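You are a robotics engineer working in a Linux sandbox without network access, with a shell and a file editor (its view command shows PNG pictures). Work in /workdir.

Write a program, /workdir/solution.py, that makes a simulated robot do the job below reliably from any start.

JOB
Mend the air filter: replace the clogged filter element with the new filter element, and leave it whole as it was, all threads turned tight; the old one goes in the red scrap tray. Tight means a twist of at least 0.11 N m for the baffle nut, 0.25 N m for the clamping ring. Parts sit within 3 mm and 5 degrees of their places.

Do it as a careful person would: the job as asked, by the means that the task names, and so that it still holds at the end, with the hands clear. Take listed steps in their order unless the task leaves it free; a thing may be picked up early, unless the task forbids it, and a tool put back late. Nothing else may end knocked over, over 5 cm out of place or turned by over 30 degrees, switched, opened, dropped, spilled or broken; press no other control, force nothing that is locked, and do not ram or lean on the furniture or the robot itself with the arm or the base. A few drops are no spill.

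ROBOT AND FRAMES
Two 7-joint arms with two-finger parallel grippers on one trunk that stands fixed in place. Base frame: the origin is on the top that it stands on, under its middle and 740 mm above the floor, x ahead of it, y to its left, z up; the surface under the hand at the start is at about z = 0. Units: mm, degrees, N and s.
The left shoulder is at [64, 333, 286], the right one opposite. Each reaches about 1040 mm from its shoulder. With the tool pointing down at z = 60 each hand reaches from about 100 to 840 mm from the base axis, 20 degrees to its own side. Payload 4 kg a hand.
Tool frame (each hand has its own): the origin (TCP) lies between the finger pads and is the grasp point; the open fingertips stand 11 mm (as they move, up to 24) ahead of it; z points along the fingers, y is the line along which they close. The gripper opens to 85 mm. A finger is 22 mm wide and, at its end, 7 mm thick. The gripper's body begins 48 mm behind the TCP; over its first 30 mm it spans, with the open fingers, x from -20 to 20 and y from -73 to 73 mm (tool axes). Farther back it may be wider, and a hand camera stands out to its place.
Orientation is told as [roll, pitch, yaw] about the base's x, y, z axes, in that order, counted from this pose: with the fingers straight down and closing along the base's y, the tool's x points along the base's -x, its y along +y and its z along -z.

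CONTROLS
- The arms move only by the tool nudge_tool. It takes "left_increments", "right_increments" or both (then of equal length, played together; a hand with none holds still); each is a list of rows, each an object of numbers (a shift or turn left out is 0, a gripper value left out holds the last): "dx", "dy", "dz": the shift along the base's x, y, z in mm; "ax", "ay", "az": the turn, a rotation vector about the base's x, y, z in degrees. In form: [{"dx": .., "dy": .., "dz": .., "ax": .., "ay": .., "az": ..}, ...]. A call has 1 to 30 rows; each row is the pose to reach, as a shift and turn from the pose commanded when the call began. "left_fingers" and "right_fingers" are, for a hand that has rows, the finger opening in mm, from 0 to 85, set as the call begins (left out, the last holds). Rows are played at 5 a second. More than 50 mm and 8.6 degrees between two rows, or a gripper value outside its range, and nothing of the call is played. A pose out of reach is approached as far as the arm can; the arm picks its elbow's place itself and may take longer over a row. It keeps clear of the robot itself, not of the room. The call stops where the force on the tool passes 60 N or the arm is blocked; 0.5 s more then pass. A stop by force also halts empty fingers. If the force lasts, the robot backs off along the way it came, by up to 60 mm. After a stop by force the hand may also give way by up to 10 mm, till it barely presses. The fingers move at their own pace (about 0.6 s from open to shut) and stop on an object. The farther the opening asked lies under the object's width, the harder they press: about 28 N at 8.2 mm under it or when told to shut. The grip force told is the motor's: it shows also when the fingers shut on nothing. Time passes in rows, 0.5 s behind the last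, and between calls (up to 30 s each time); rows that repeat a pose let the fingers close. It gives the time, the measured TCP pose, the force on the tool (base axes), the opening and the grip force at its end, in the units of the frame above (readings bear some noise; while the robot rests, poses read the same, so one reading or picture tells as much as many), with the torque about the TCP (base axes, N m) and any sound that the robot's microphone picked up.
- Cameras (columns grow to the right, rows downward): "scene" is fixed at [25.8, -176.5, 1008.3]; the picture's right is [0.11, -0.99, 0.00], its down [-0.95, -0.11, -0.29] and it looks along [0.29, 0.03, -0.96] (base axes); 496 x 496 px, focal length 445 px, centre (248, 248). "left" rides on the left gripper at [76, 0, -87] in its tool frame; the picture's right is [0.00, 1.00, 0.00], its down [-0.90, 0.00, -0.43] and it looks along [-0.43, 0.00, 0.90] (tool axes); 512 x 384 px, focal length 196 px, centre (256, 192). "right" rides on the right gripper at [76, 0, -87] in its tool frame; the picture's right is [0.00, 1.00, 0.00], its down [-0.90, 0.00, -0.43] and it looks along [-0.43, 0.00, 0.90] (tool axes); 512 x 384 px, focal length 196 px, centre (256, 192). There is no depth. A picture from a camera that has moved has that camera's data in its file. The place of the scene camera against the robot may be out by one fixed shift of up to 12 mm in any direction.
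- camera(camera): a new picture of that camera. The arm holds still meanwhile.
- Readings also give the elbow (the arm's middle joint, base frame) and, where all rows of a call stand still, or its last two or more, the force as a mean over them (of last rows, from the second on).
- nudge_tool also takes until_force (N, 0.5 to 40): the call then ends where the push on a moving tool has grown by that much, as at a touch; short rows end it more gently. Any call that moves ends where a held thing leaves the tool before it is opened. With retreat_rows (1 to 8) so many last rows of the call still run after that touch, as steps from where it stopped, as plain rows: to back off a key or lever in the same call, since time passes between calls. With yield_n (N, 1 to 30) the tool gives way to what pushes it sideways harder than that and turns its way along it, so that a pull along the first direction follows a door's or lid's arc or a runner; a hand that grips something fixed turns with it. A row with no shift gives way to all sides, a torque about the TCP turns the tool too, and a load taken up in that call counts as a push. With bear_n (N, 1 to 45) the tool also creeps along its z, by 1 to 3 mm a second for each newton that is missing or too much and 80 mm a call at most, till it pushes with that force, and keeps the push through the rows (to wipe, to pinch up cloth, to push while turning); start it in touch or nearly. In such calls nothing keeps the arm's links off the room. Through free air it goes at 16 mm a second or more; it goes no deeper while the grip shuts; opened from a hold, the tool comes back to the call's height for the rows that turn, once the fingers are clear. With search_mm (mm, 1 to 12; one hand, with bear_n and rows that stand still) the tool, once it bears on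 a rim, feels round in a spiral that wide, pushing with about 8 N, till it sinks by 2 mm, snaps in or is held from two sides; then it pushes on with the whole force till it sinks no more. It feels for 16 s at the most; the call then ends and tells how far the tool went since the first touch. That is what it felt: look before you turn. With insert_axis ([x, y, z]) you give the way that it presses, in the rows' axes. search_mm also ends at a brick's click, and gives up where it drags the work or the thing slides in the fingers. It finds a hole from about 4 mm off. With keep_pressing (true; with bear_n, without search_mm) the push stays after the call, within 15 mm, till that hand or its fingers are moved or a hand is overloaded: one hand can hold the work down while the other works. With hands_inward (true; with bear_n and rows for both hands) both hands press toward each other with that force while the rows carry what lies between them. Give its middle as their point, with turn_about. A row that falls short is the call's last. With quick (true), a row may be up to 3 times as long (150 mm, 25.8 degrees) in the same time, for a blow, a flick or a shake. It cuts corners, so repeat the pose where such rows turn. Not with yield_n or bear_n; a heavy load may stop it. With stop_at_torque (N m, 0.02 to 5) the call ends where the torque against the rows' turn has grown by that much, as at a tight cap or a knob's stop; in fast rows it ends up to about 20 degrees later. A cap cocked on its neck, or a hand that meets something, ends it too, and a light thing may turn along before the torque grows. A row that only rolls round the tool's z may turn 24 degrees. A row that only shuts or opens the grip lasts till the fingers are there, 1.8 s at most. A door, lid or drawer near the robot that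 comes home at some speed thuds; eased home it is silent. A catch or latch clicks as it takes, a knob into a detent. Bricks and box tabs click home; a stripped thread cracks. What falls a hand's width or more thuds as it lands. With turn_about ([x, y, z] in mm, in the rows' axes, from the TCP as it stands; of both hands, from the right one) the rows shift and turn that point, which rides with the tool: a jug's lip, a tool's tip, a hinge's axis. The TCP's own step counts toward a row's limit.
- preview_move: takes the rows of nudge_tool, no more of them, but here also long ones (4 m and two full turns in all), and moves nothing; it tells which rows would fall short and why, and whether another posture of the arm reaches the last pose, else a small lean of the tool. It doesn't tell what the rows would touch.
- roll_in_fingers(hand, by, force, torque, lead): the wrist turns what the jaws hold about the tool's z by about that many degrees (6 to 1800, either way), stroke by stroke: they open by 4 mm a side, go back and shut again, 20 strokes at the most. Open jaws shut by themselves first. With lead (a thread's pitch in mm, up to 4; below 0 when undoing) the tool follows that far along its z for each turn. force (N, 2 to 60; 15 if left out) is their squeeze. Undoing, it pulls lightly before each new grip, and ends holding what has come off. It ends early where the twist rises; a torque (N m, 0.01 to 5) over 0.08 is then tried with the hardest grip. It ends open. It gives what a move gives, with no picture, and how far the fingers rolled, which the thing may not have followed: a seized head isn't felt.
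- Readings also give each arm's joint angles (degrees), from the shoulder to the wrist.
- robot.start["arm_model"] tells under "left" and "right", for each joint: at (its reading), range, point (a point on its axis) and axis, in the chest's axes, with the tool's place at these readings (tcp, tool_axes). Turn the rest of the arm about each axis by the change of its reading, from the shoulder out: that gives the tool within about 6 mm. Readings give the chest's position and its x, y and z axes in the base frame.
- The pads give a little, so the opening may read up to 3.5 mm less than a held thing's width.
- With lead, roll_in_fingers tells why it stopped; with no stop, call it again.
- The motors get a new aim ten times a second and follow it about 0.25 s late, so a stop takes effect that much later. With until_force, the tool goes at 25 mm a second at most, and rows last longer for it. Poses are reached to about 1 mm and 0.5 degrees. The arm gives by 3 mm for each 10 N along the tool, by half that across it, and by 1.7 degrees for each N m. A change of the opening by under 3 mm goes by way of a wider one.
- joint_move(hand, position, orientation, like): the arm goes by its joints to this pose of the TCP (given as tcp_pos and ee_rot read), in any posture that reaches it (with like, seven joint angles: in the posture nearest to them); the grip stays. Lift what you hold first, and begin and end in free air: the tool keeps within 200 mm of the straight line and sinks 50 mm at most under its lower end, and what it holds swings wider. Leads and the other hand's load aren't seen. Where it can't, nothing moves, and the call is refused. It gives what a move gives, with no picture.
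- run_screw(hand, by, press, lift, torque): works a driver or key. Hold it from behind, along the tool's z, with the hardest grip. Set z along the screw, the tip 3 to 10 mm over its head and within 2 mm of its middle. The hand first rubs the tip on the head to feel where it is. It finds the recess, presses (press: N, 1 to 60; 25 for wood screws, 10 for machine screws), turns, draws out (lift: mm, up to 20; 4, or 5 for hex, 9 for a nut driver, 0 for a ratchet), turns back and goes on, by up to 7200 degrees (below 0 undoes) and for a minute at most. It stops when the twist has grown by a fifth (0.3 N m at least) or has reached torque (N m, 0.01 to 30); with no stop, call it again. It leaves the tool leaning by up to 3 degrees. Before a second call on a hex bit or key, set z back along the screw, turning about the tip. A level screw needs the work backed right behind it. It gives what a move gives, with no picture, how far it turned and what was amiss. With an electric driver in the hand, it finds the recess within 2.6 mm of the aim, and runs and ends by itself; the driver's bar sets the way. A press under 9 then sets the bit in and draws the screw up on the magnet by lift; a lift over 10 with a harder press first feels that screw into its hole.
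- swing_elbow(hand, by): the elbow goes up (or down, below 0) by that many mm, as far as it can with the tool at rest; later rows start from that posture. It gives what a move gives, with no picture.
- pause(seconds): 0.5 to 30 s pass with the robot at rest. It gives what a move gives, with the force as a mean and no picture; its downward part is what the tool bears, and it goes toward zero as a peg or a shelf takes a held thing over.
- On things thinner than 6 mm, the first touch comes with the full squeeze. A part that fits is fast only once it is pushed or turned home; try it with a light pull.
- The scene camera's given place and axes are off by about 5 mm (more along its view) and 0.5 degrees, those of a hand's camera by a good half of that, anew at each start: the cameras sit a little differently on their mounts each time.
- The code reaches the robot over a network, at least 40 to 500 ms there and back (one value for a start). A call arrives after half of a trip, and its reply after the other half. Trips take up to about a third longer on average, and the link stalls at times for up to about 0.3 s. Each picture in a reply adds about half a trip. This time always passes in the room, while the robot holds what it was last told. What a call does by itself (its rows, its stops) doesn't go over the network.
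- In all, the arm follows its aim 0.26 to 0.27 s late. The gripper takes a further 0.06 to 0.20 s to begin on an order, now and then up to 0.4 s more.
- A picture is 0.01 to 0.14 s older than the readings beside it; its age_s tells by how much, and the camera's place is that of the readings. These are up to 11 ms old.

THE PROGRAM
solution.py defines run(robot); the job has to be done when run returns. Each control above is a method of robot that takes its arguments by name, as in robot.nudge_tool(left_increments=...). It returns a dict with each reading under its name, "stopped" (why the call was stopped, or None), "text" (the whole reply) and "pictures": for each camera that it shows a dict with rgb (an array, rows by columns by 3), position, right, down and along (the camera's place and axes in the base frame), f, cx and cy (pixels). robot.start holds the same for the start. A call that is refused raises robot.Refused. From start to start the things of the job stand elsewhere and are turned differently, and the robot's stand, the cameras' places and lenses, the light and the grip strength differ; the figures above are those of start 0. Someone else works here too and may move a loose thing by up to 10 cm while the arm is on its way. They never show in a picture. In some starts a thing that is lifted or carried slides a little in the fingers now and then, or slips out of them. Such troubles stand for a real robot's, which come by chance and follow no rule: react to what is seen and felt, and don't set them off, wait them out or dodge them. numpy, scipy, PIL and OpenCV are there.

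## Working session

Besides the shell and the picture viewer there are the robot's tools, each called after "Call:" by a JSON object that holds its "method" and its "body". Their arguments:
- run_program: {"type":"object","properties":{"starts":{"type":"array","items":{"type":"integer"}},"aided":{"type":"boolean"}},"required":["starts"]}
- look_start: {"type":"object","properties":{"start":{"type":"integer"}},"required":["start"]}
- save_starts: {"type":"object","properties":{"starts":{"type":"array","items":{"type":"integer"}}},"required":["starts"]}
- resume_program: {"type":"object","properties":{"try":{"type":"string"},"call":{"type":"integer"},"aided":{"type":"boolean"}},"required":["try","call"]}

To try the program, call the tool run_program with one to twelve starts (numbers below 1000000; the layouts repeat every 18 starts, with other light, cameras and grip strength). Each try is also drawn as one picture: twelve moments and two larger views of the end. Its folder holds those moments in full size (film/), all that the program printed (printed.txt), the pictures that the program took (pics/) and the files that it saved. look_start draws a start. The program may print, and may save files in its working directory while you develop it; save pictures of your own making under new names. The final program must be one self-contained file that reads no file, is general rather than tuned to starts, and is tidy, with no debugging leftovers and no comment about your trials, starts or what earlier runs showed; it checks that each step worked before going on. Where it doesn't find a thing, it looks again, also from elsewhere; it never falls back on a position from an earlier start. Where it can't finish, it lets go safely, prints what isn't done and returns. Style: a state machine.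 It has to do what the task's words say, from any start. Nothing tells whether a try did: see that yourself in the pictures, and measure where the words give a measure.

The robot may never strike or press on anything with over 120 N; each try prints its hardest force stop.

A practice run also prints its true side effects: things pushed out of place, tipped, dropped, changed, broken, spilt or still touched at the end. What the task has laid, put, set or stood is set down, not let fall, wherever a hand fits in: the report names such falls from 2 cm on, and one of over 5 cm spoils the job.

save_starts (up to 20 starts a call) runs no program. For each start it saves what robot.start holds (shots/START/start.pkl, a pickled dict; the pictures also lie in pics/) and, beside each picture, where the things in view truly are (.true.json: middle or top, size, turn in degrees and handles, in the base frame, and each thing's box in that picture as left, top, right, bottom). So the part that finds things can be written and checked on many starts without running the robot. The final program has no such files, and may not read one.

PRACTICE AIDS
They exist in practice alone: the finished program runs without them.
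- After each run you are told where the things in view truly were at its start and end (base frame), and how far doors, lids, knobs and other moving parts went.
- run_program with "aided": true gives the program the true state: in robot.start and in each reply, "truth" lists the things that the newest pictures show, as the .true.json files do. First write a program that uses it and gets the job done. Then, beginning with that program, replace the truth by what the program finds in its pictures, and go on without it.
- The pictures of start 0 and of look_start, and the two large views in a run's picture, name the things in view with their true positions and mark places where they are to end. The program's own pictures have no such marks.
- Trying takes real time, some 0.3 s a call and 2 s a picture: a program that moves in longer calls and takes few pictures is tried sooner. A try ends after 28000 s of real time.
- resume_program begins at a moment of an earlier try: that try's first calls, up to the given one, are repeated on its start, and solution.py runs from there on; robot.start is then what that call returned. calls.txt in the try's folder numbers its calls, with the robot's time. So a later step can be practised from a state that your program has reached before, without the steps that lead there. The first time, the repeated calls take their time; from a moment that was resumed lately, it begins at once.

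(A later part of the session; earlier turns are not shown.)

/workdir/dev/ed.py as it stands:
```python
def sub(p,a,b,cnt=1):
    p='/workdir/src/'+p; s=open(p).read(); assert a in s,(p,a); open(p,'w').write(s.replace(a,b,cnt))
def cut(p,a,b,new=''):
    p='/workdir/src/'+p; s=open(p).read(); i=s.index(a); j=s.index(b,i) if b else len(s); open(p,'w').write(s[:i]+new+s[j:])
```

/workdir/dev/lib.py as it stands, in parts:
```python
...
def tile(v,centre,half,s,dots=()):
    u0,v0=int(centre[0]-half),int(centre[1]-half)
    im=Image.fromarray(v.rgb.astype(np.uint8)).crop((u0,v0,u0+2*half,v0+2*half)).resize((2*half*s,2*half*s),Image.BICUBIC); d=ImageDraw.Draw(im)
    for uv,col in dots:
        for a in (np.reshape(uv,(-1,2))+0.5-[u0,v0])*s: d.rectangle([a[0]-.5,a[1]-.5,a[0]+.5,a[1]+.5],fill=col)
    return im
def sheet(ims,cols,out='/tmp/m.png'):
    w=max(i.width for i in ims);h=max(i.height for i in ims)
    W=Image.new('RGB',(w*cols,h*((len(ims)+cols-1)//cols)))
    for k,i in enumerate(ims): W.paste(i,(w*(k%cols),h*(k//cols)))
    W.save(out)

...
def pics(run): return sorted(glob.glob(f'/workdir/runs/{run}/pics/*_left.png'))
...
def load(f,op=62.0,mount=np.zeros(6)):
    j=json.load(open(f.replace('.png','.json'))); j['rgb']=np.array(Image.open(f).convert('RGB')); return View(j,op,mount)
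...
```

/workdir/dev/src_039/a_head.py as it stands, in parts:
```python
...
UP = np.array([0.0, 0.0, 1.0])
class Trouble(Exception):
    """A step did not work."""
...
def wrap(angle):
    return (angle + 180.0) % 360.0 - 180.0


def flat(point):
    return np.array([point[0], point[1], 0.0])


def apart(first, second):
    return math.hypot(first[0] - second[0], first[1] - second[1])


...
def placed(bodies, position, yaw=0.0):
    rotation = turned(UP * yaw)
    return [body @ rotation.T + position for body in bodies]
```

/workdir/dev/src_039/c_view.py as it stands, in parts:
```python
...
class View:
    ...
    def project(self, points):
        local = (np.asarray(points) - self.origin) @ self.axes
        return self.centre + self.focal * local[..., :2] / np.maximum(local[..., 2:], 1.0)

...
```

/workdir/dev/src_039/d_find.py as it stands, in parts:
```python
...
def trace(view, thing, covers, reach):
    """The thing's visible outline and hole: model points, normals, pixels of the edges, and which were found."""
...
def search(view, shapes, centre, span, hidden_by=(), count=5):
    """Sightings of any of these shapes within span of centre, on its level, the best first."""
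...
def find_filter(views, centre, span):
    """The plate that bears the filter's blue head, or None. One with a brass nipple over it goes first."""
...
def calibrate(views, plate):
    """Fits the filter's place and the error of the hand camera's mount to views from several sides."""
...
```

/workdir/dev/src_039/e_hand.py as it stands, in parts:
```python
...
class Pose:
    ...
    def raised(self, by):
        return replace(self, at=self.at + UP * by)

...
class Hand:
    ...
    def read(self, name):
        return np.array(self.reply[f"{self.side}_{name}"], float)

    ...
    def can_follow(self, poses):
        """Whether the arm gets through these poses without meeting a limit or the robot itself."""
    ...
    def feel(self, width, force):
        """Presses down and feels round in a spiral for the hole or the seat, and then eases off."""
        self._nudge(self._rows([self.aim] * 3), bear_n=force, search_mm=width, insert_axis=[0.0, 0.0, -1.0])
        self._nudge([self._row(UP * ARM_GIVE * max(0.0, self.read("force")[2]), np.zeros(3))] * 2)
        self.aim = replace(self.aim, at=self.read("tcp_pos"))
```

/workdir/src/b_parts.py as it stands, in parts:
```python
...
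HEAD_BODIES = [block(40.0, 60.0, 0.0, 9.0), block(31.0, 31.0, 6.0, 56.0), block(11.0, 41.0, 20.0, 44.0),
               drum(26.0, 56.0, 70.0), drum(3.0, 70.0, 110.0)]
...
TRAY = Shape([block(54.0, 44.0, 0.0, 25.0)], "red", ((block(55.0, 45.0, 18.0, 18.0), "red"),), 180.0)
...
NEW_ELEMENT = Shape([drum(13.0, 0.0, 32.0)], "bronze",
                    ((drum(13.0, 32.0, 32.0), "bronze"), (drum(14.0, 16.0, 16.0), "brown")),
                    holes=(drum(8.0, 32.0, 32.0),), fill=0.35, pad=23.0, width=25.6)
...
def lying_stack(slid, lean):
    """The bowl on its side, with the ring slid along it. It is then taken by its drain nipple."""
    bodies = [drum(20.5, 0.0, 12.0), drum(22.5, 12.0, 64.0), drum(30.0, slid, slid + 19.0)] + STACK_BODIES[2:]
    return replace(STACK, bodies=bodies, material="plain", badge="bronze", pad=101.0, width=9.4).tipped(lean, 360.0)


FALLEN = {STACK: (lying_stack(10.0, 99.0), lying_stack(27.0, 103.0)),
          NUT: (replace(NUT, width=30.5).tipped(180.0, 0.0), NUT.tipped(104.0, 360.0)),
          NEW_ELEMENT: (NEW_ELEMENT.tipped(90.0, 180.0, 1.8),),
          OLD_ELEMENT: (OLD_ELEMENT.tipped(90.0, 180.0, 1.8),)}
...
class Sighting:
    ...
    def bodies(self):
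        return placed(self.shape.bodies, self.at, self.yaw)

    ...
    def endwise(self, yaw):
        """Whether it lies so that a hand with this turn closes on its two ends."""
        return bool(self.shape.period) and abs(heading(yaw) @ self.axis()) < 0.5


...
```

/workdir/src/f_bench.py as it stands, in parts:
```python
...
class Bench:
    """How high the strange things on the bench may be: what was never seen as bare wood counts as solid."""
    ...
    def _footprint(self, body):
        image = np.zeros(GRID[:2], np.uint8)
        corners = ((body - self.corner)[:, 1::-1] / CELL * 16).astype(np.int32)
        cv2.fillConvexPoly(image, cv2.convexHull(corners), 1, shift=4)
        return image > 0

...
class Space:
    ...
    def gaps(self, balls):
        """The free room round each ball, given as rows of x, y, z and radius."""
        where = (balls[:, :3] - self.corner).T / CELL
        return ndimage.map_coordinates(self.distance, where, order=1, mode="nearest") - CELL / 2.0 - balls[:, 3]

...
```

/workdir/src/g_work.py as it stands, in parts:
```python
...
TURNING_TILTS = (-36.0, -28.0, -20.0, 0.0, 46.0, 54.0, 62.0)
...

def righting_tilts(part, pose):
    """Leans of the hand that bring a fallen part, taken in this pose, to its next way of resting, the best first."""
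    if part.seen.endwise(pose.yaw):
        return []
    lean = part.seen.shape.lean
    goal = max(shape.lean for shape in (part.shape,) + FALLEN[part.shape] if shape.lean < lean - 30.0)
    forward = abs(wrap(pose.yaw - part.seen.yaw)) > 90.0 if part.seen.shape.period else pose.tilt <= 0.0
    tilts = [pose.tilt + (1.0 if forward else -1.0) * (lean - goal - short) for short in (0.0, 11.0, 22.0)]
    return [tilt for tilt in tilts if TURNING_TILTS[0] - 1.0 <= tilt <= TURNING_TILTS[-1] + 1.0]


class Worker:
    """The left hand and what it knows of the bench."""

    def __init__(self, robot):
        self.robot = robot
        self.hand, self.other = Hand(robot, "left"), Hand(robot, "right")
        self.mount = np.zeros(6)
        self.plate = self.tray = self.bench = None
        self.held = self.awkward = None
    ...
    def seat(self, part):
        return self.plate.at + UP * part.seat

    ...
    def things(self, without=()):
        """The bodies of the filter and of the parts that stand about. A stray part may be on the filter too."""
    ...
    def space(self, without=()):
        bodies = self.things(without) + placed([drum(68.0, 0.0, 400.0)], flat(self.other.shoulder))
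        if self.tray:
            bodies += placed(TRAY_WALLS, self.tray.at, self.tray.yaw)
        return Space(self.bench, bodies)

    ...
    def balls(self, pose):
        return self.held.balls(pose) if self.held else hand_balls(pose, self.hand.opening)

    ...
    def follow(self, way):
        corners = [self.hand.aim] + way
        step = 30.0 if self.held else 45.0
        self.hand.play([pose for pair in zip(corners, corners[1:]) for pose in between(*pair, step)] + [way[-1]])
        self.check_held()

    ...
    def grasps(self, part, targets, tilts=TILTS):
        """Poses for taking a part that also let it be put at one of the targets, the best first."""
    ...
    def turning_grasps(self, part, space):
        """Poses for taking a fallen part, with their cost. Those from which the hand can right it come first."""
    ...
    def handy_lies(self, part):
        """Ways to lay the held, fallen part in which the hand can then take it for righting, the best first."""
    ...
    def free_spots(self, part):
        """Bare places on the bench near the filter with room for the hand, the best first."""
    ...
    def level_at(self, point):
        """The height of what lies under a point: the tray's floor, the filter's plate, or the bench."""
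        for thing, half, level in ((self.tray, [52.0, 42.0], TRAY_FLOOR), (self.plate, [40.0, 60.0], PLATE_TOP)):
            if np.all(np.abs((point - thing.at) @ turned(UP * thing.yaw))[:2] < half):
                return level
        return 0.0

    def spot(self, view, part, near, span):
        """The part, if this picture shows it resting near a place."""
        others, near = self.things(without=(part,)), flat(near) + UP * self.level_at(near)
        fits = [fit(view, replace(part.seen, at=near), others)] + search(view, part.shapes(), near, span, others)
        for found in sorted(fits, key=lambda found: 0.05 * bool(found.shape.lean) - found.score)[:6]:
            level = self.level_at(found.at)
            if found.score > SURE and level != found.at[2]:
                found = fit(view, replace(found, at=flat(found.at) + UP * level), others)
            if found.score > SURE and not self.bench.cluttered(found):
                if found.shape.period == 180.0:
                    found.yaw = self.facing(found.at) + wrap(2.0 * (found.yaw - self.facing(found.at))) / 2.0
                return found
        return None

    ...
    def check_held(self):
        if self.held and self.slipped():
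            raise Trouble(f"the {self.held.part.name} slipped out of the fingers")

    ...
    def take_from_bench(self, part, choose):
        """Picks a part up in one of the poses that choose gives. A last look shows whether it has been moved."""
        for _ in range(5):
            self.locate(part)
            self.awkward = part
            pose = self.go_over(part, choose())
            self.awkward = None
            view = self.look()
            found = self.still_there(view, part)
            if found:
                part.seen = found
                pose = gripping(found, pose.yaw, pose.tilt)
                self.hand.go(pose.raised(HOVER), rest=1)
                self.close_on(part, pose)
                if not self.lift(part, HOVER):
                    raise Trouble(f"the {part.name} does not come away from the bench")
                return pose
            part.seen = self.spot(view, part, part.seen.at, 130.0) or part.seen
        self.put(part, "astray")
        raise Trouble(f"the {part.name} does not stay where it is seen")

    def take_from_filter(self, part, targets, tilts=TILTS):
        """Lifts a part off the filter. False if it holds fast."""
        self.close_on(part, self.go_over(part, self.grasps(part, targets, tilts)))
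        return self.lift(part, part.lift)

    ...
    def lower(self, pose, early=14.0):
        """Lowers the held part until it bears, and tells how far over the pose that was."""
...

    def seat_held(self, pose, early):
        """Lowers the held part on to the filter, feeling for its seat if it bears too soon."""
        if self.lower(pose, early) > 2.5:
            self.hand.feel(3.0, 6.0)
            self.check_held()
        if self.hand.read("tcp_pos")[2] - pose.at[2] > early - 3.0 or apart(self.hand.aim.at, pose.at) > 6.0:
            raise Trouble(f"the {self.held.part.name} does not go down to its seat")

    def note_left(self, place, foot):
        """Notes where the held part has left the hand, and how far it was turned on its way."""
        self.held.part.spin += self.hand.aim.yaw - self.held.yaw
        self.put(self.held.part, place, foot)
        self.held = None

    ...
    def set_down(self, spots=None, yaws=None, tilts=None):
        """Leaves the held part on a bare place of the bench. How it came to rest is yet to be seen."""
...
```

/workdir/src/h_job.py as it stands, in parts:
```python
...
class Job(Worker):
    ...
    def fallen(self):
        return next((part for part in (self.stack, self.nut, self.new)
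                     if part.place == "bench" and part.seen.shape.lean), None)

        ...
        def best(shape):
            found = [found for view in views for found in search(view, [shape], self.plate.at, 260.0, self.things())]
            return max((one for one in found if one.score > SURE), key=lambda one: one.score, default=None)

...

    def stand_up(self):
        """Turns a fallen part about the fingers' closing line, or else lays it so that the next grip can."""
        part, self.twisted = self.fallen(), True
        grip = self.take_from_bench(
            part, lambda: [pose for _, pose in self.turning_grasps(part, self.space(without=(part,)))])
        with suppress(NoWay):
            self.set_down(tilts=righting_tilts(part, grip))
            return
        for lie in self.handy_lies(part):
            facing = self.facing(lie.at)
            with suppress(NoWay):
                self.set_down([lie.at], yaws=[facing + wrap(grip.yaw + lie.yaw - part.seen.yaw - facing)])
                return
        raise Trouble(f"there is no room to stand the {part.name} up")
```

View /tmp/m.png

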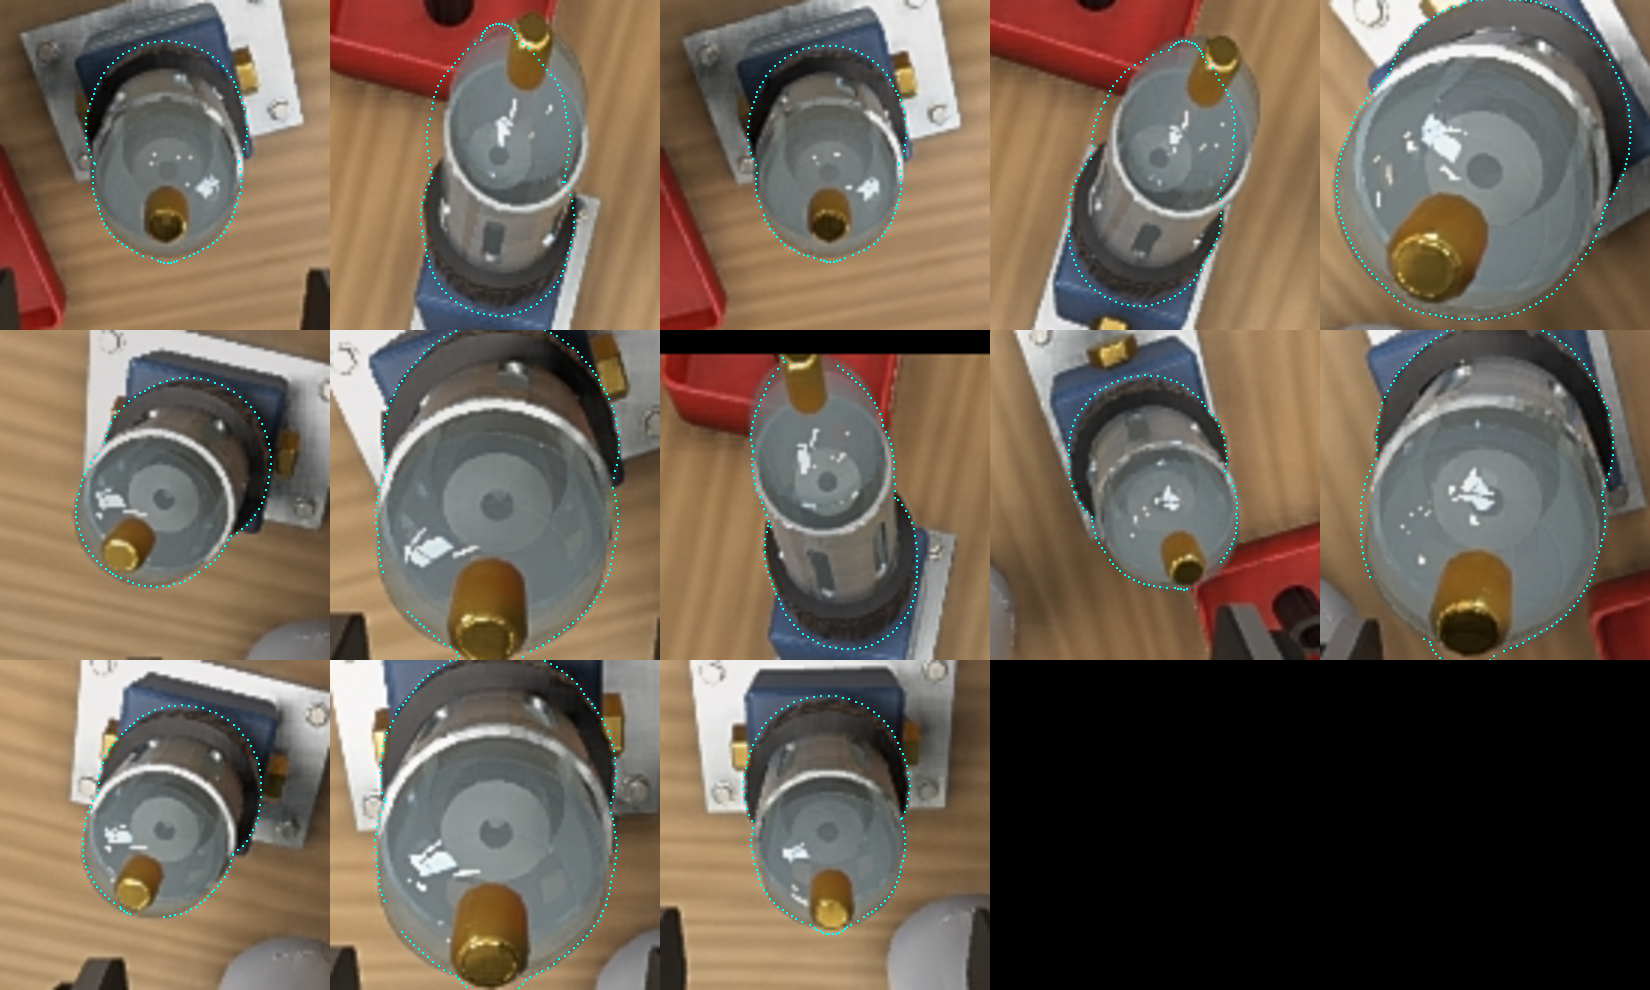

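```bash
cd /workdir; cat dev/x8.py; cat > /tmp/t439.py <<'E'
exec(open('/workdir/dev/lib.py').read())
run='040_start439'
vs=[load(f,85.0) for f in pics(run)[1:8]]
plate,mount=calibrate(vs,find_filter(vs,np.array([200,-300,0.]),60.))
tray=Sighting(TRAY,np.array([260,-435,0.]),0.); new=Sighting(NEW_ELEMENT,np.array([299,-283,0.]))
bench=Bench(plate,vs,tray.bodies()+new.bodies())
R=f'/workdir/runs/{run}/pics/'; ims=[]
others=placed(HEAD_BODIES,plate.at,plate.yaw)
for n in ['136','140','148','172','175','180','198','203','206','213','216']:
    v=load(R+n+'_left.png',62.,mount); out=[]; best=None
    for slid,lean in ((10,99),(27,103),(42,103),(42,90),(46,88)):
        f=search(v,[lying_stack(slid,lean)],np.array([80,-180,0.]),130.,others)
        if f and (best is None or f[0].score>best.score): best=f[0]
        out.append('%d/%d: %.2f'%(slid,lean,f[0].score if f else 0))
    print(n,' | '.join(out),best.at[:2].round(),round(best.yaw),'cluttered',(bench.clutter[bench._footprint(np.vstack(best.bodies()))]>0).mean().round(2))
    pts,nr,px,fd=trace(v,best,(),2)
    ims.append(tile(v,v.project(best.at+UP*25),60,3,[(v.project(pts),'cyan')]))
im=Image.fromarray(np.clip(bench.clutter*4,0,255).astype(np.uint8)).resize((360,360)).convert('RGB'); ims.append(im)
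sheet(ims,4)
E
python3 /tmp/t439.py
```

```text
import random
_follow = Worker.follow
PLAN = {}
def follow(self, way):
    if 'rnd' not in PLAN:
        PLAN['rnd'] = rnd = random.Random(float(self.robot.start['left_tcp_pos'][0]) + SEED)
        PLAN['drops'] = rnd.sample(CHOICES, NDROPS)
    if self.held and not self.held.part.seen.shape.lean:
        part = self.held.part
        key = part.name[:3] + str(int(self.old.place in ('tray', 'gone')))
        if key in PLAN['drops']:
            PLAN['drops'].remove(key)
            grip = self.hand.opening
            if key[:3] != 'baf' and PLAN['rnd'].random() < 0.4:
                spots = self.free_spots(part); PLAN['rnd'].shuffle(spots)
                pose, spot = self.bring_over(spots, tilts=[self.hand.aim.tilt + 58.0, 58.0])
                self.hand.go(pose.raised(12.0)); note('FORCED TIP', key, self.hand.aim.at.round())
                self.hand.fingers(self.held.width + 30, rest=6); self.hand.go(pose.raised(70.0))
            else:
                corners = [self.hand.aim] + way
                line = [pose for pair in zip(corners, corners[1:]) for pose in between(*pair, 30.0)]
                k = PLAN['rnd'].randrange(1, max(2, len(line) - 2))
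                self.hand.play(line[:k]); note('FORCED DROP', key, self.hand.aim.at.round())
                self.hand.play(line[k:k + 4] + [line[k:k + 4][-1]] * 4, fingers=self.held.width + 14)
            self.hand.fingers(grip)
            self.check_held()
    _follow(self, way)
Worker.follow = follow
SEED, NDROPS, CHOICES = 7, 1, ['bow0', 'baf0', 'baf1', 'bow1']
136 10/99: 0.75 | 27/103: 0.70 | 42/103: 0.56 | 42/90: 0.44 | 46/88: 0.40 [  78. -174.] 270 cluttered 0.0
140 10/99: 0.69 | 27/103: 0.65 | 42/103: 0.53 | 42/90: 0.47 | 46/88: 0.48 [  78. -175.] 268 cluttered 0.0
148 10/99: 0.69 | 27/103: 0.63 | 42/103: 0.51 | 42/90: 0.46 | 46/88: 0.45 [  77. -174.] 268 cluttered 0.0
172 10/99: 0.49 | 27/103: 0.55 | 42/103: 0.62 | 42/90: 0.69 | 46/88: 0.59 [ 108. -194.] 155 cluttered 0.0
175 10/99: 0.42 | 27/103: 0.56 | 42/103: 0.62 | 42/90: 0.66 | 46/88: 0.61 [ 107. -196.] 155 cluttered 0.0
180 10/99: 0.24 | 27/103: 0.40 | 42/103: 0.31 | 42/90: 0.54 | 46/88: 0.50 [ 107. -196.] 154 cluttered 0.0
198 10/99: 0.46 | 27/103: 0.51 | 42/103: 0.64 | 42/90: 0.66 | 46/88: 0.66 [  30. -181.] 7 cluttered 0.0
203 10/99: 0.51 | 27/103: 0.54 | 42/103: 0.70 | 42/90: 0.75 | 46/88: 0.72 [  32. -180.] 7 cluttered 0.0
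206 10/99: 0.54 | 27/103: 0.53 | 42/103: 0.66 | 42/90: 0.73 | 46/88: 0.71 [  31. -182.] 8 cluttered 0.0
213 10/99: 0.44 | 27/103: 0.47 | 42/103: 0.62 | 42/90: 0.71 | 46/88: 0.72 [  31. -182.] 8 cluttered 0.0
216 10/99: 0.41 | 27/103: 0.49 | 42/103: 0.59 | 42/90: 0.67 | 46/88: 0.64 [  30. -183.] 8 cluttered 0.0
```

View /tmp/m.png

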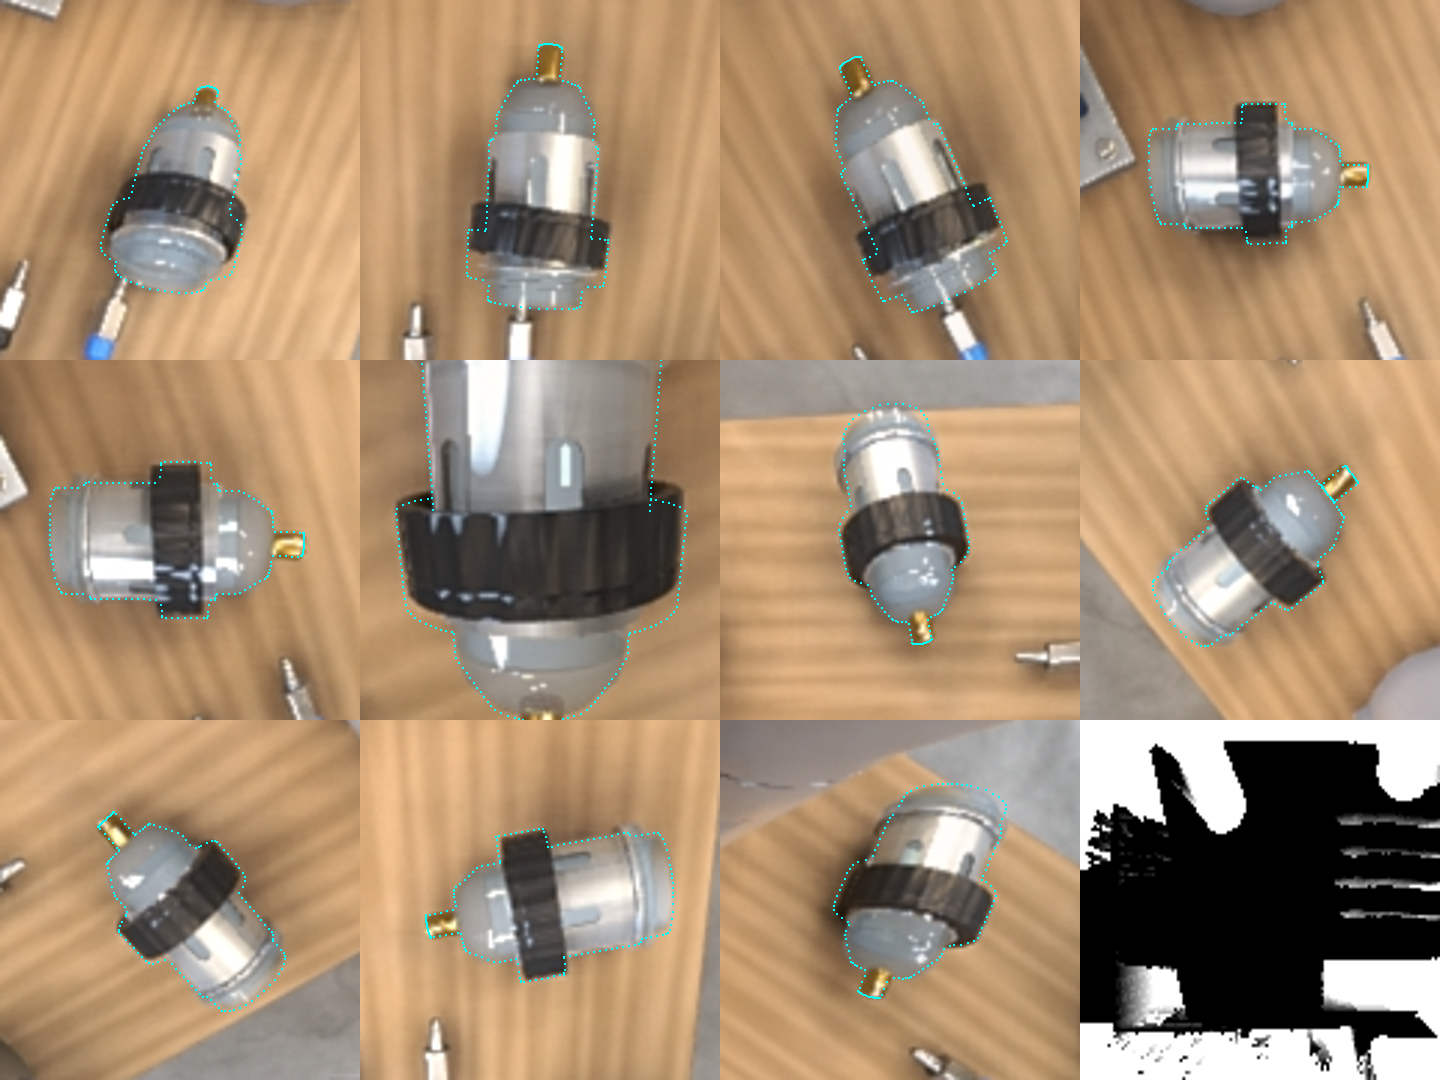

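```bash
cd /workdir; python3 - <<'E'
import re,glob
for f in sorted(glob.glob('runs/0[23]*/log.txt')):
    L=open(f).read().split('\n'); on=False; zg=None; out=[]
    for i,l in enumerate(L):
        if l.startswith('## STATE'): on='fit_stack' in l
        if not on: continue
        m=re.match(r'(\d+) (\d+) (\S+) \[([^\]]*)\] \[([^\]]*)\] w (\S+) F \[([^\]]*)\]',l)
        if not m: continue
        z=float(m[4].split(',')[2])
        if m[3].endswith('close_on>fingers'): zg=z; out=[]
        if zg and (m[3].endswith('seat_held>lower') or m[3].endswith('feel')): out.append('%s%.1f/%.0fN'%('f' if 'feel' in m[3] else '',z-zg-60,float(m[7].split(',')[2])))
        if zg and m[3].endswith('let_go>fingers') and out:
            t=re.findall(r'filbow\[[^\]]*\]',' '.join(L[i:i+3]))
            print(f.split('/')[1][:12],out[1:],t[-1:] ); zg=None
E
```

```text
021_start14 ['7.6/1N', 'f0.2/-0N'] ['filbow[199,-300,111,-45,0]']
021_start2 ['8.2/0N', 'f0.7/-1N'] ['filbow[200,-250,111,-89,0]']
021_start7 ['7.9/-0N', 'f-0.1/-0N'] []
021_start9 ['8.2/0N', 'f0.5/1N'] ['filbow[199,-250,111,-136,0]']
023_start10 ['8.1/0N', 'f7.1/3N'] ['filbow[199,-204,117,-33,6]']
024_start12 ['0.0/0N'] []
024_start13 ['0.3/0N'] []
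024_start17 ['f0.0/5N'] ['filbow[200,-249,111,-2,0]']
024_start5 ['f-0.1/-0N'] ['filbow[200,-250,111,-22,0]']
025_start108 ['0.0/1N'] []
025_start109 ['0.1/1N'] []
025_start111 ['f-0.1/-0N'] []
025_start112 ['18.1/-1N', 'f11.4/1N'] []
025_start114 ['-0.4/0N'] []
025_start115 ['6.1/-1N', 'f0.3/4N'] []
025_start116 ['7.8/0N', 'f0.5/1N'] []
025_start118 ['8.0/-1N', 'f-0.4/0N'] []
025_start119 ['0.2/0N'] []
025_start122 ['f-0.1/1N'] []
025_start123 ['f6.4/5N'] []
025_start123 ['8.2/1N', 'f1.1/0N'] []
025_start124 ['0.0/1N'] []
026_start12 ['0.2/0N'] ['filbow[201,-250,111,-135,0]']
026_start13 ['f0.5/1N'] ['filbow[200,-250,111,-91,0]']
026_start17 ['8.1/1N', 'f0.1/1N'] ['filbow[199,-250,111,-2,0]']
026_start2 ['0.1/1N'] []
026_start5 ['f0.8/1N'] ['filbow[199,-250,111,1,0]']
026_start9 ['f0.2/1N'] []
027_start2 ['8.1/-0N', 'f-0.1/0N'] []
027_start20 ['0.1/2N'] []
027_start23 ['8.2/-0N', 'f-0.0/0N'] []
027_start27 ['0.4/-0N'] []
027_start32 ['8.0/0N', 'f0.7/1N'] ['filbow[200,-300,111,-108,0]']
027_start35 ['0.0/0N'] []
027_start44 ['8.0/-1N', 'f0.5/0N'] ['filbow[200,-200,111,-104,0]']
027_start5 ['0.3/0N'] []
027_start9 ['8.0/1N', 'f-0.4/-0N'] []
030_start358 ['0.4/0N'] ['filbow[200,-350,111,-120,0]']
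030_start37 ['8.3/1N', 'f0.8/0N'] ['filbow[200,-250,111,-104,0]']
030_start39 ['8.3/-1N', 'f0.5/0N'] ['filbow[201,-250,111,24,0]']
030_start40 ['-0.0/-0N'] []
030_start42 ['f7.7/1N'] ['filbow[204,-249,117,-90,6]']
030_start43 ['7.7/-0N', 'f-0.2/1N'] []
030_start46 ['7.5/1N', 'f-0.8/6N'] ['filbow[200,-199,111,87,0]']
030_start47 ['8.1/0N', 'f0.0/0N'] []
030_start48 ['8.1/-0N', 'f0.0/1N'] ['filbow[201,-249,111,-92,0]']
030_start49 ['0.3/1N'] []
030_start51 ['8.1/1N', 'f-0.6/1N'] []
031_start54 ['8.1/1N', 'f0.8/1N'] ['filbow[200,-251,111,-135,0]']
031_start59 ['f-0.0/-0N'] []
031_start61 ['0.4/0N'] ['filbow[200,-300,111,-45,0]']
031_start62 ['7.9/0N', 'f0.0/0N'] ['filbow[201,-200,111,-22,0]']
031_start64 ['0.2/1N'] []
031_start68 ['8.1/0N', 'f0.5/-0N'] ['filbow[200,-300,111,-55,0]']
034_start61 ['7.9/-0N', 'f0.2/2N'] ['filbow[199,-299,111,-45,0]']
035_start55 ['f0.4/1N'] ['filbow[199,-250,111,-132,0]']
035_start57 ['0.1/0N'] []
035_start58 ['7.8/1N', 'f0.2/-0N'] ['filbow[201,-250,111,-90,0]']
035_start60 ['8.0/0N', 'f0.1/0N'] []
035_start63 ['f7.9/1N'] ['filbow[198,-253,117,-89,6]']
035_start66 ['f-0.0/0N'] ['filbow[200,-249,111,-91,0]']
035_start67 ['8.3/-0N', 'f0.3/-0N'] ['filbow[199,-250,111,-92,0]']
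035_start69 ['7.9/0N', 'f-0.1/1N'] []
035_start71 ['7.9/0N', 'f-0.4/6N'] []
038_start72 ['8.3/0N', 'f1.0/1N', 'f1.0/0N'] ['filbow[200,-249,111,71,0]']
038_start73 ['7.7/-0N', 'f0.6/0N', 'f0.6/0N'] ['filbow[200,-250,111,-131,0]']
038_start75 ['0.2/2N'] []
038_start77 ['-0.1/0N'] []
038_start79 ['8.0/1N', 'f0.3/1N', 'f0.2/0N'] ['filbow[199,-300,111,-45,0]']
038_start80 ['0.3/0N'] []
038_start82 ['8.0/1N', 'f1.2/0N', 'f1.9/-0N'] ['filbow[200,-201,111,-94,0]']
038_start87 ['0.3/-0N'] ['filbow[200,-250,111,-89,0]']
```

```bash
cd /workdir; for r in 023_start10 025_start123 030_start42 035_start63 025_start112 035_start69 031_start54; do echo == $r; awk '/## STATE/{on=/fit_stack/} on && /seat_held|## /' runs/$r/log.txt | head -8 | cut -c1-330; done
```

```text
== 023_start10
## STATE fit_stack after call 468
## take bowl  lean 0.0 [339.3,-197.3,0.0] 0 score 0.91 cost 0 of 36
484 842 seat_held>lower>settle [198.6,-199.8,218.0] [0.1,-0.3,-105.1] w 40.3 F [-0.3,0.1,-0.9] Tz 0.03 filbow[199,-200,181,-33,0] bowgua[199,-200,167,-32,0] clarin[199,-200,139,-17,0]
485 844 fit_part>seat_held>lower [198.2,-200.0,168.3] [0.1,-0.2,-105.1] w 40.3 F [0.5,-0.6,-1.4] Tz 0.0 filbow[198,-200,132,-33,0] bowgua[198,-200,118,-32,0] clarin[198,-200,89,-17,0]
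486 848 fit_part>seat_held>lower [197.9,-199.9,155.8] [0.1,-0.2,-105.1] w 40.3 F [0.4,0.4,0.1] Tz -0.01 filbow[198,-200,119,-33,0] bowgua[198,-200,105,-32,0] clarin[198,-200,77,-17,1] stopped in row 12 (left hand): the force on the tool changed by as much as was asked; the 
487 865 fit_part>seat_held>feel [199.8,-201.1,154.8] [0.5,-0.6,-106.2] w 39.7 F [1.1,-2.3,3.1] Tz 0.06 filbow[200,-200,118,-34,2] bowgua[200,-201,104,-33,2] clarin[200,-200,76,-31,2] the left tool went since the first touch: [1.8, -1.1, -0.9]
== 025_start123
## STATE fit_stack after call 293
## take bowl  lean 0.0 [328.4,-252.5,0.0] 0 score 0.85 cost 0 of 36
311 650 seat_held>lower>settle [198.9,-251.2,216.4] [-0.1,-0.2,118.8] w 39.5 F [0.1,0.1,-0.8] Tz 0.01
312 652 fit_part>seat_held>lower [202.1,-251.8,185.7] [-0.1,-0.2,118.7] w 39.5 F [0.4,-0.1,-0.8] Tz -0.02 stopped in row 8 (left hand): the force on the tool changed by as much as was asked; the c
313 672 fit_part>seat_held>feel [202.2,-253.5,153.0] [0.4,-0.1,118.6] w 39.5 F [0.5,-0.5,5.4] Tz 0.0 the left tool went since the first touch: [0.2, -1.3, -2.2]
## fit_stack: the bowl with its guard and ring stands beside its seat
## STATE fit_stack after call 367
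## take bowl  lean 0.0 [330.8,-249.4,0.0] 0 score 0.85 cost 0 of 36
== 030_start42
## STATE fit_stack after call 342
## take bowl  lean 0.0 [340.0,-251.6,0.0] 0 score 0.84 cost 0 of 36
357 699 seat_held>lower>settle [200.2,-250.8,216.6] [-0.1,-0.1,118.5] w 39.6 F [0.0,-0.6,-0.1] Tz -0.03 filbow[200,-250,181,-91,0] bowgua[199,-250,167,-91,0] clarin[200,-250,138,-68,0]
358 700 seat_held>lower>settle [199.2,-250.1,217.8] [-0.1,0.0,118.5] w 39.6 F [0.3,0.2,-1.5] Tz 0.02 filbow[199,-249,182,-91,0] bowgua[199,-249,168,-91,0] clarin[199,-249,139,-68,0]
359 702 fit_part>seat_held>lower [198.6,-251.4,187.1] [-0.1,-0.1,118.5] w 39.6 F [0.5,-0.4,0.1] Tz -0.02 filbow[198,-250,151,-91,0] bowgua[198,-250,137,-91,0] clarin[199,-250,108,-68,0] stopped in row 9 (left hand): the force on the tool changed by as much as was asked; the c
360 708 fit_part>seat_held>feel [199.5,-251.0,154.8] [0.1,0.1,118.5] w 39.6 F [0.3,-0.3,1.0] Tz 0.0 filbow[199,-250,119,-91,0] bowgua[199,-250,105,-91,0] clarin[200,-250,76,-68,0] the left tool went since the first touch: [1.1, 0.4, -32.1] stopped in row 3 (left hand): it sank and bears again, or is held from two sides; the comm
== 035_start63
## STATE fit_stack after call 340
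## take bowl  lean 0.0 [69.1,-168.7,0.0] 0 score 0.89 cost 0 of 36
358 689 seat_held>lower>settle [200.1,-250.0,218.0] [-0.1,0.3,-16.5] w 39.5 F [0.0,0.2,-0.8] Tz -0.01 filbow[198,-249,182,-90,1] bowgua[198,-249,168,-91,1] clarin[198,-250,139,-68,1]
359 690 seat_held>lower>settle [199.2,-248.9,217.3] [-0.1,0.3,-16.5] w 39.5 F [0.2,0.6,-0.8] Tz -0.01 filbow[197,-248,181,-90,1] bowgua[197,-248,167,-91,1] clarin[197,-249,138,-68,1]
360 693 fit_part>seat_held>lower [198.5,-248.8,187.6] [0.0,0.1,-16.4] w 39.5 F [-0.6,-0.5,0.1] Tz 0.04 filbow[196,-248,151,-90,0] bowgua[196,-248,137,-91,0] clarin[197,-249,108,-68,0] stopped in row 8 (left hand): the force on the tool changed by as much as was asked; the c
361 700 fit_part>seat_held>feel [202.2,-249.9,155.4] [0.5,-0.1,-16.5] w 39.5 F [0.6,-0.3,0.9] Tz 0.01 filbow[201,-249,119,-90,0] bowgua[200,-249,105,-92,0] clarin[200,-250,76,-67,0] the left tool went since the first touch: [4.0, -0.2, -32.1] stopped in row 3 (left hand): it sank and bears again, or is held from two sides; the c
== 025_start112
## STATE fit_stack after call 305
## take bowl  lean 0.0 [339.5,-250.0,0.0] 0 score 0.85 cost 0 of 36
325 647 seat_held>lower>settle [199.0,-250.5,217.1] [-0.2,0.2,133.8] w 38.7 F [0.0,-1.3,-0.4] Tz -0.02
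326 648 seat_held>lower>settle [200.1,-249.3,216.9] [-0.1,0.2,133.8] w 38.7 F [0.3,0.1,-0.5] Tz 0.02
327 649 seat_held>lower>settle [199.8,-249.5,216.7] [-0.1,-0.3,133.3] w 38.7 F [-0.7,0.7,0.3] Tz -0.02
328 652 fit_part>seat_held>lower [199.7,-249.7,168.4] [-0.1,-0.3,133.3] w 38.7 F [0.1,0.6,-0.4] Tz -0.03
329 654 fit_part>seat_held>lower [200.2,-250.0,165.1] [-0.1,-0.2,133.3] w 38.7 F [0.3,0.0,-0.6] Tz 0.0 stopped in row 5 (left hand): the force on the tool changed by as much as was asked; the c
330 663 fit_part>seat_held>feel [201.0,-245.9,158.4] [1.7,-0.9,133.0] w 38.7 F [-0.1,0.3,1.1] Tz 0.03 the left tool went since the first touch: [1.0, 4.0, -6.9] stopped in row 3 (left hand): it sank and bears again, or is held from two sides; the comm
== 035_start69
## STATE fit_stack after call 846
## take bowl  lean 0.0 [333.5,-251.7,0.0] 0 score 0.86 cost 0 of 36
865 1507 seat_held>lower>settle [201.2,-250.5,217.0] [-0.1,-0.1,118.7] w 39.7 F [-0.2,0.3,-1.0] Tz 0.0 filbow[201,-250,181,-90,0] bowgua[201,-249,167,-91,0] clarin[201,-250,138,-55,0]
866 1510 fit_part>seat_held>lower [201.1,-250.2,168.1] [-0.1,-0.1,118.7] w 39.7 F [0.6,-0.8,-1.2] Tz 0.02 filbow[201,-249,132,-90,0] bowgua[201,-249,118,-91,0] clarin[201,-250,90,-55,0]
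867 1513 fit_part>seat_held>lower [201.6,-250.3,155.0] [-0.1,0.0,118.7] w 39.7 F [0.7,0.0,0.1] Tz -0.01 filbow[201,-249,119,-90,0] bowgua[201,-249,105,-91,0] clarin[201,-250,77,-55,1] stopped in row 13 (left hand): the force on the tool changed by as much as was asked; the 
868 1518 fit_part>seat_held>feel [200.1,-250.0,147.0] [0.0,0.2,118.7] w 39.7 F [0.1,-0.3,0.7] Tz 0.07 filbow[200,-249,111,-90,0] bowgua[200,-250,97,-90,0] clarin[200,-250,74,-54,0] the left tool went since the first touch: [-1.5, 0.4, -7.9] stopped in row 3 (left hand): it sank and bears again, or is held from two sides; the com
== 031_start54
## STATE fit_stack after call 310
## take bowl  lean 0.0 [56.4,-160.4,0.0] 0 score 0.81 cost 0 of 36
328 613 seat_held>lower>settle [198.7,-249.9,217.5] [0.0,-0.2,-46.4] w 39.9 F [0.5,0.3,-1.0] Tz 0.01 filbow[198,-250,181,-135,0] bowgua[198,-250,167,-135,0] clarin[199,-250,139,-106,0]
329 616 fit_part>seat_held>lower [198.5,-249.8,169.8] [0.1,-0.2,-46.4] w 39.9 F [0.9,-1.1,0.0] Tz 0.01 filbow[198,-249,133,-134,0] bowgua[198,-250,119,-134,0] clarin[199,-250,91,-106,0]
330 619 fit_part>seat_held>lower [199.0,-249.3,155.1] [0.1,0.0,-46.4] w 39.9 F [1.6,0.3,0.7] Tz 0.01 filbow[198,-249,119,-135,0] bowgua[198,-249,105,-134,0] clarin[199,-249,77,-106,1] stopped in row 13 (left hand): the force on the tool changed by as much as was asked; the 
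331 631 fit_part>seat_held>feel [200.7,-254.1,147.8] [1.1,1.4,-46.0] w 39.9 F [-0.3,0.1,1.2] Tz -0.01 filbow[200,-252,112,-134,2] bowgua[200,-251,98,-133,2] clarin[200,-250,74,-109,0] the left tool went since the first touch: [2.0, -4.9, -7.2] stopped in row 3 (left hand): it sank and bears again, or is held from two sides; the 
```

```bash
cd /workdir; cp -r src dev/src_040; python3 - <<'E'
import sys; sys.path.insert(0,'dev')
from ed import sub,cut
sub('b_parts.py',"(lying_stack(10.0, 99.0), lying_stack(27.0, 103.0))","(lying_stack(10.0, 99.0), lying_stack(27.0, 103.0), lying_stack(42.0, 90.0))")
cut('g_work.py','def righting_tilts(part, pose):','class Worker:','''def tilt_for(part, pose, lean):
    """The lean of the hand that gives a fallen part, taken in this pose, the lean asked for."""
    forward = abs(wrap(pose.yaw - part.seen.yaw)) > 90.0 if part.seen.shape.period else pose.tilt <= 0.0
    return pose.tilt + (1.0 if forward else -1.0) * (part.seen.shape.lean - lean)


def righting_tilts(part, pose):
    """Leans of the hand that bring a fallen part, taken in this pose, to its next way of resting, the best first."""
    if part.seen.endwise(pose.yaw):
        return []
    goal = max(shape.lean for shape in (part.shape,) + FALLEN[part.shape] if shape.lean < part.seen.shape.lean - 30.0)
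    tilts = [tilt_for(part, pose, goal + short) for short in (0.0, 11.0, 22.0)]
    return [tilt for tilt in tilts if TURNING_TILTS[0] - 1.0 <= tilt <= TURNING_TILTS[-1] + 1.0]


''')
sub('g_work.py','''        """The part, if this picture shows it resting near a place."""
        others, near = self.things(without=(part,)), flat(near) + UP * self.level_at(near)
''','''        """The part, if this picture shows it resting near a place, and not on the filter."""
        others, near = self.things(without=(part,)), flat(near) + UP * self.level_at(near)
        if part.place == "astray":
            others += placed(part.shape.bodies, self.seat(part))
''')
sub('g_work.py','''                    raise Trouble(f"the {part.name} does not come away from the bench")
                return pose
''','''                    raise Trouble(f"the {part.name} does not come away from the bench")
                if part is self.stack and found.shape.lean:
                    self.level_bowl(pose)
                return pose
''')
sub('g_work.py','''    def take_from_filter(self''','''    def level_bowl(self, grip):
        """Brings the nipple end of a bowl that hangs on its side above its foot, lest the ring slide off."""
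        level = replace(self.hand.aim.raised(20.0), tilt=tilt_for(self.stack, grip, 84.0))
        if self.space().gaps(self.held.balls(level)).min() > 0.0 and self.hand.can_follow([level]):
            self.follow([level])
            self.held.tilt = level.tilt

    def take_from_filter(self''')
cut('g_work.py','    def seat_held(self','    def note_left','''    def seat_held(self, pose, early):
        """Lowers the held part on to the filter, feeling its way past each rim on which it bears too soon."""
        proud, before = self.lower(pose, early), math.inf
        while 2.5 < proud < before - 2.0:
            self.hand.feel(3.0, 6.0)
            self.check_held()
            proud, before = self.hand.read("tcp_pos")[2] - pose.at[2], proud
        if proud > early - 3.0 or apart(self.hand.aim.at, pose.at) > 6.0:
            raise Trouble(f"the {self.held.part.name} does not go down to its seat")

''')
cut('h_job.py','    def stand_up(self):','','''    def stand_up(self):
        """Turns a fallen part about the fingers' closing line, or else lays it so that the next grip can."""
        def choose():
            turning = self.turning_grasps(part, self.space(without=(part,)))
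            return [pose for _, pose in turning] + self.grasps(part, self.free_spots(part)[:3])

        part, self.twisted = self.fallen(), True
        grip = self.take_from_bench(part, choose)
        with suppress(NoWay):
            self.set_down(tilts=righting_tilts(part, grip))
            return
        for lie in self.handy_lies(part):
            facing = self.facing(lie.at)
            yaw = facing + wrap(grip.yaw + lie.yaw - part.seen.yaw - facing)
            with suppress(NoWay):
                self.set_down([lie.at], [yaw], tilts=dict.fromkeys([self.held.tilt, grip.tilt]))
                return
        raise Trouble(f"there is no room to stand the {part.name} up")
''')
E
sed -n '/def stand_up/,$p' src/h_job.py | tail -5; cat src/z_run.py; awk 'length>120{print FILENAME": "FNR}' src/*.py
sed -e "s/^SEED, NDROPS.*/SEED, NDROPS, CHOICES = 11, 1, ['bow0', 'bow1']/" -e "s/PLAN\['rnd'\].random() < 0.4/PLAN['rnd'].random() < 0.15/" dev/x8.py > dev/x9.py; dev/build.sh dev/x9.py
```

```text
            yaw = facing + wrap(grip.yaw + lie.yaw - part.seen.yaw - facing)
            with suppress(NoWay):
                self.set_down([lie.at], [yaw], tilts=dict.fromkeys([self.held.tilt, grip.tilt]))
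                return
        raise Trouble(f"there is no room to stand the {part.name} up")


def run(robot):
    Job(robot).run()
1751 solution.py
```

```bash
cd /workdir; sed -i 's/tilts=dict.fromkeys(\[self.held.tilt, grip.tilt\]))/tilts=[self.held.tilt, grip.tilt])/' src/h_job.py; grep -n "grip.tilt" src/h_job.py; dev/build.sh dev/x9.py
```

```text
469:                self.set_down([lie.at], [yaw], tilts=[self.held.tilt, grip.tilt])
1751 solution.py
```

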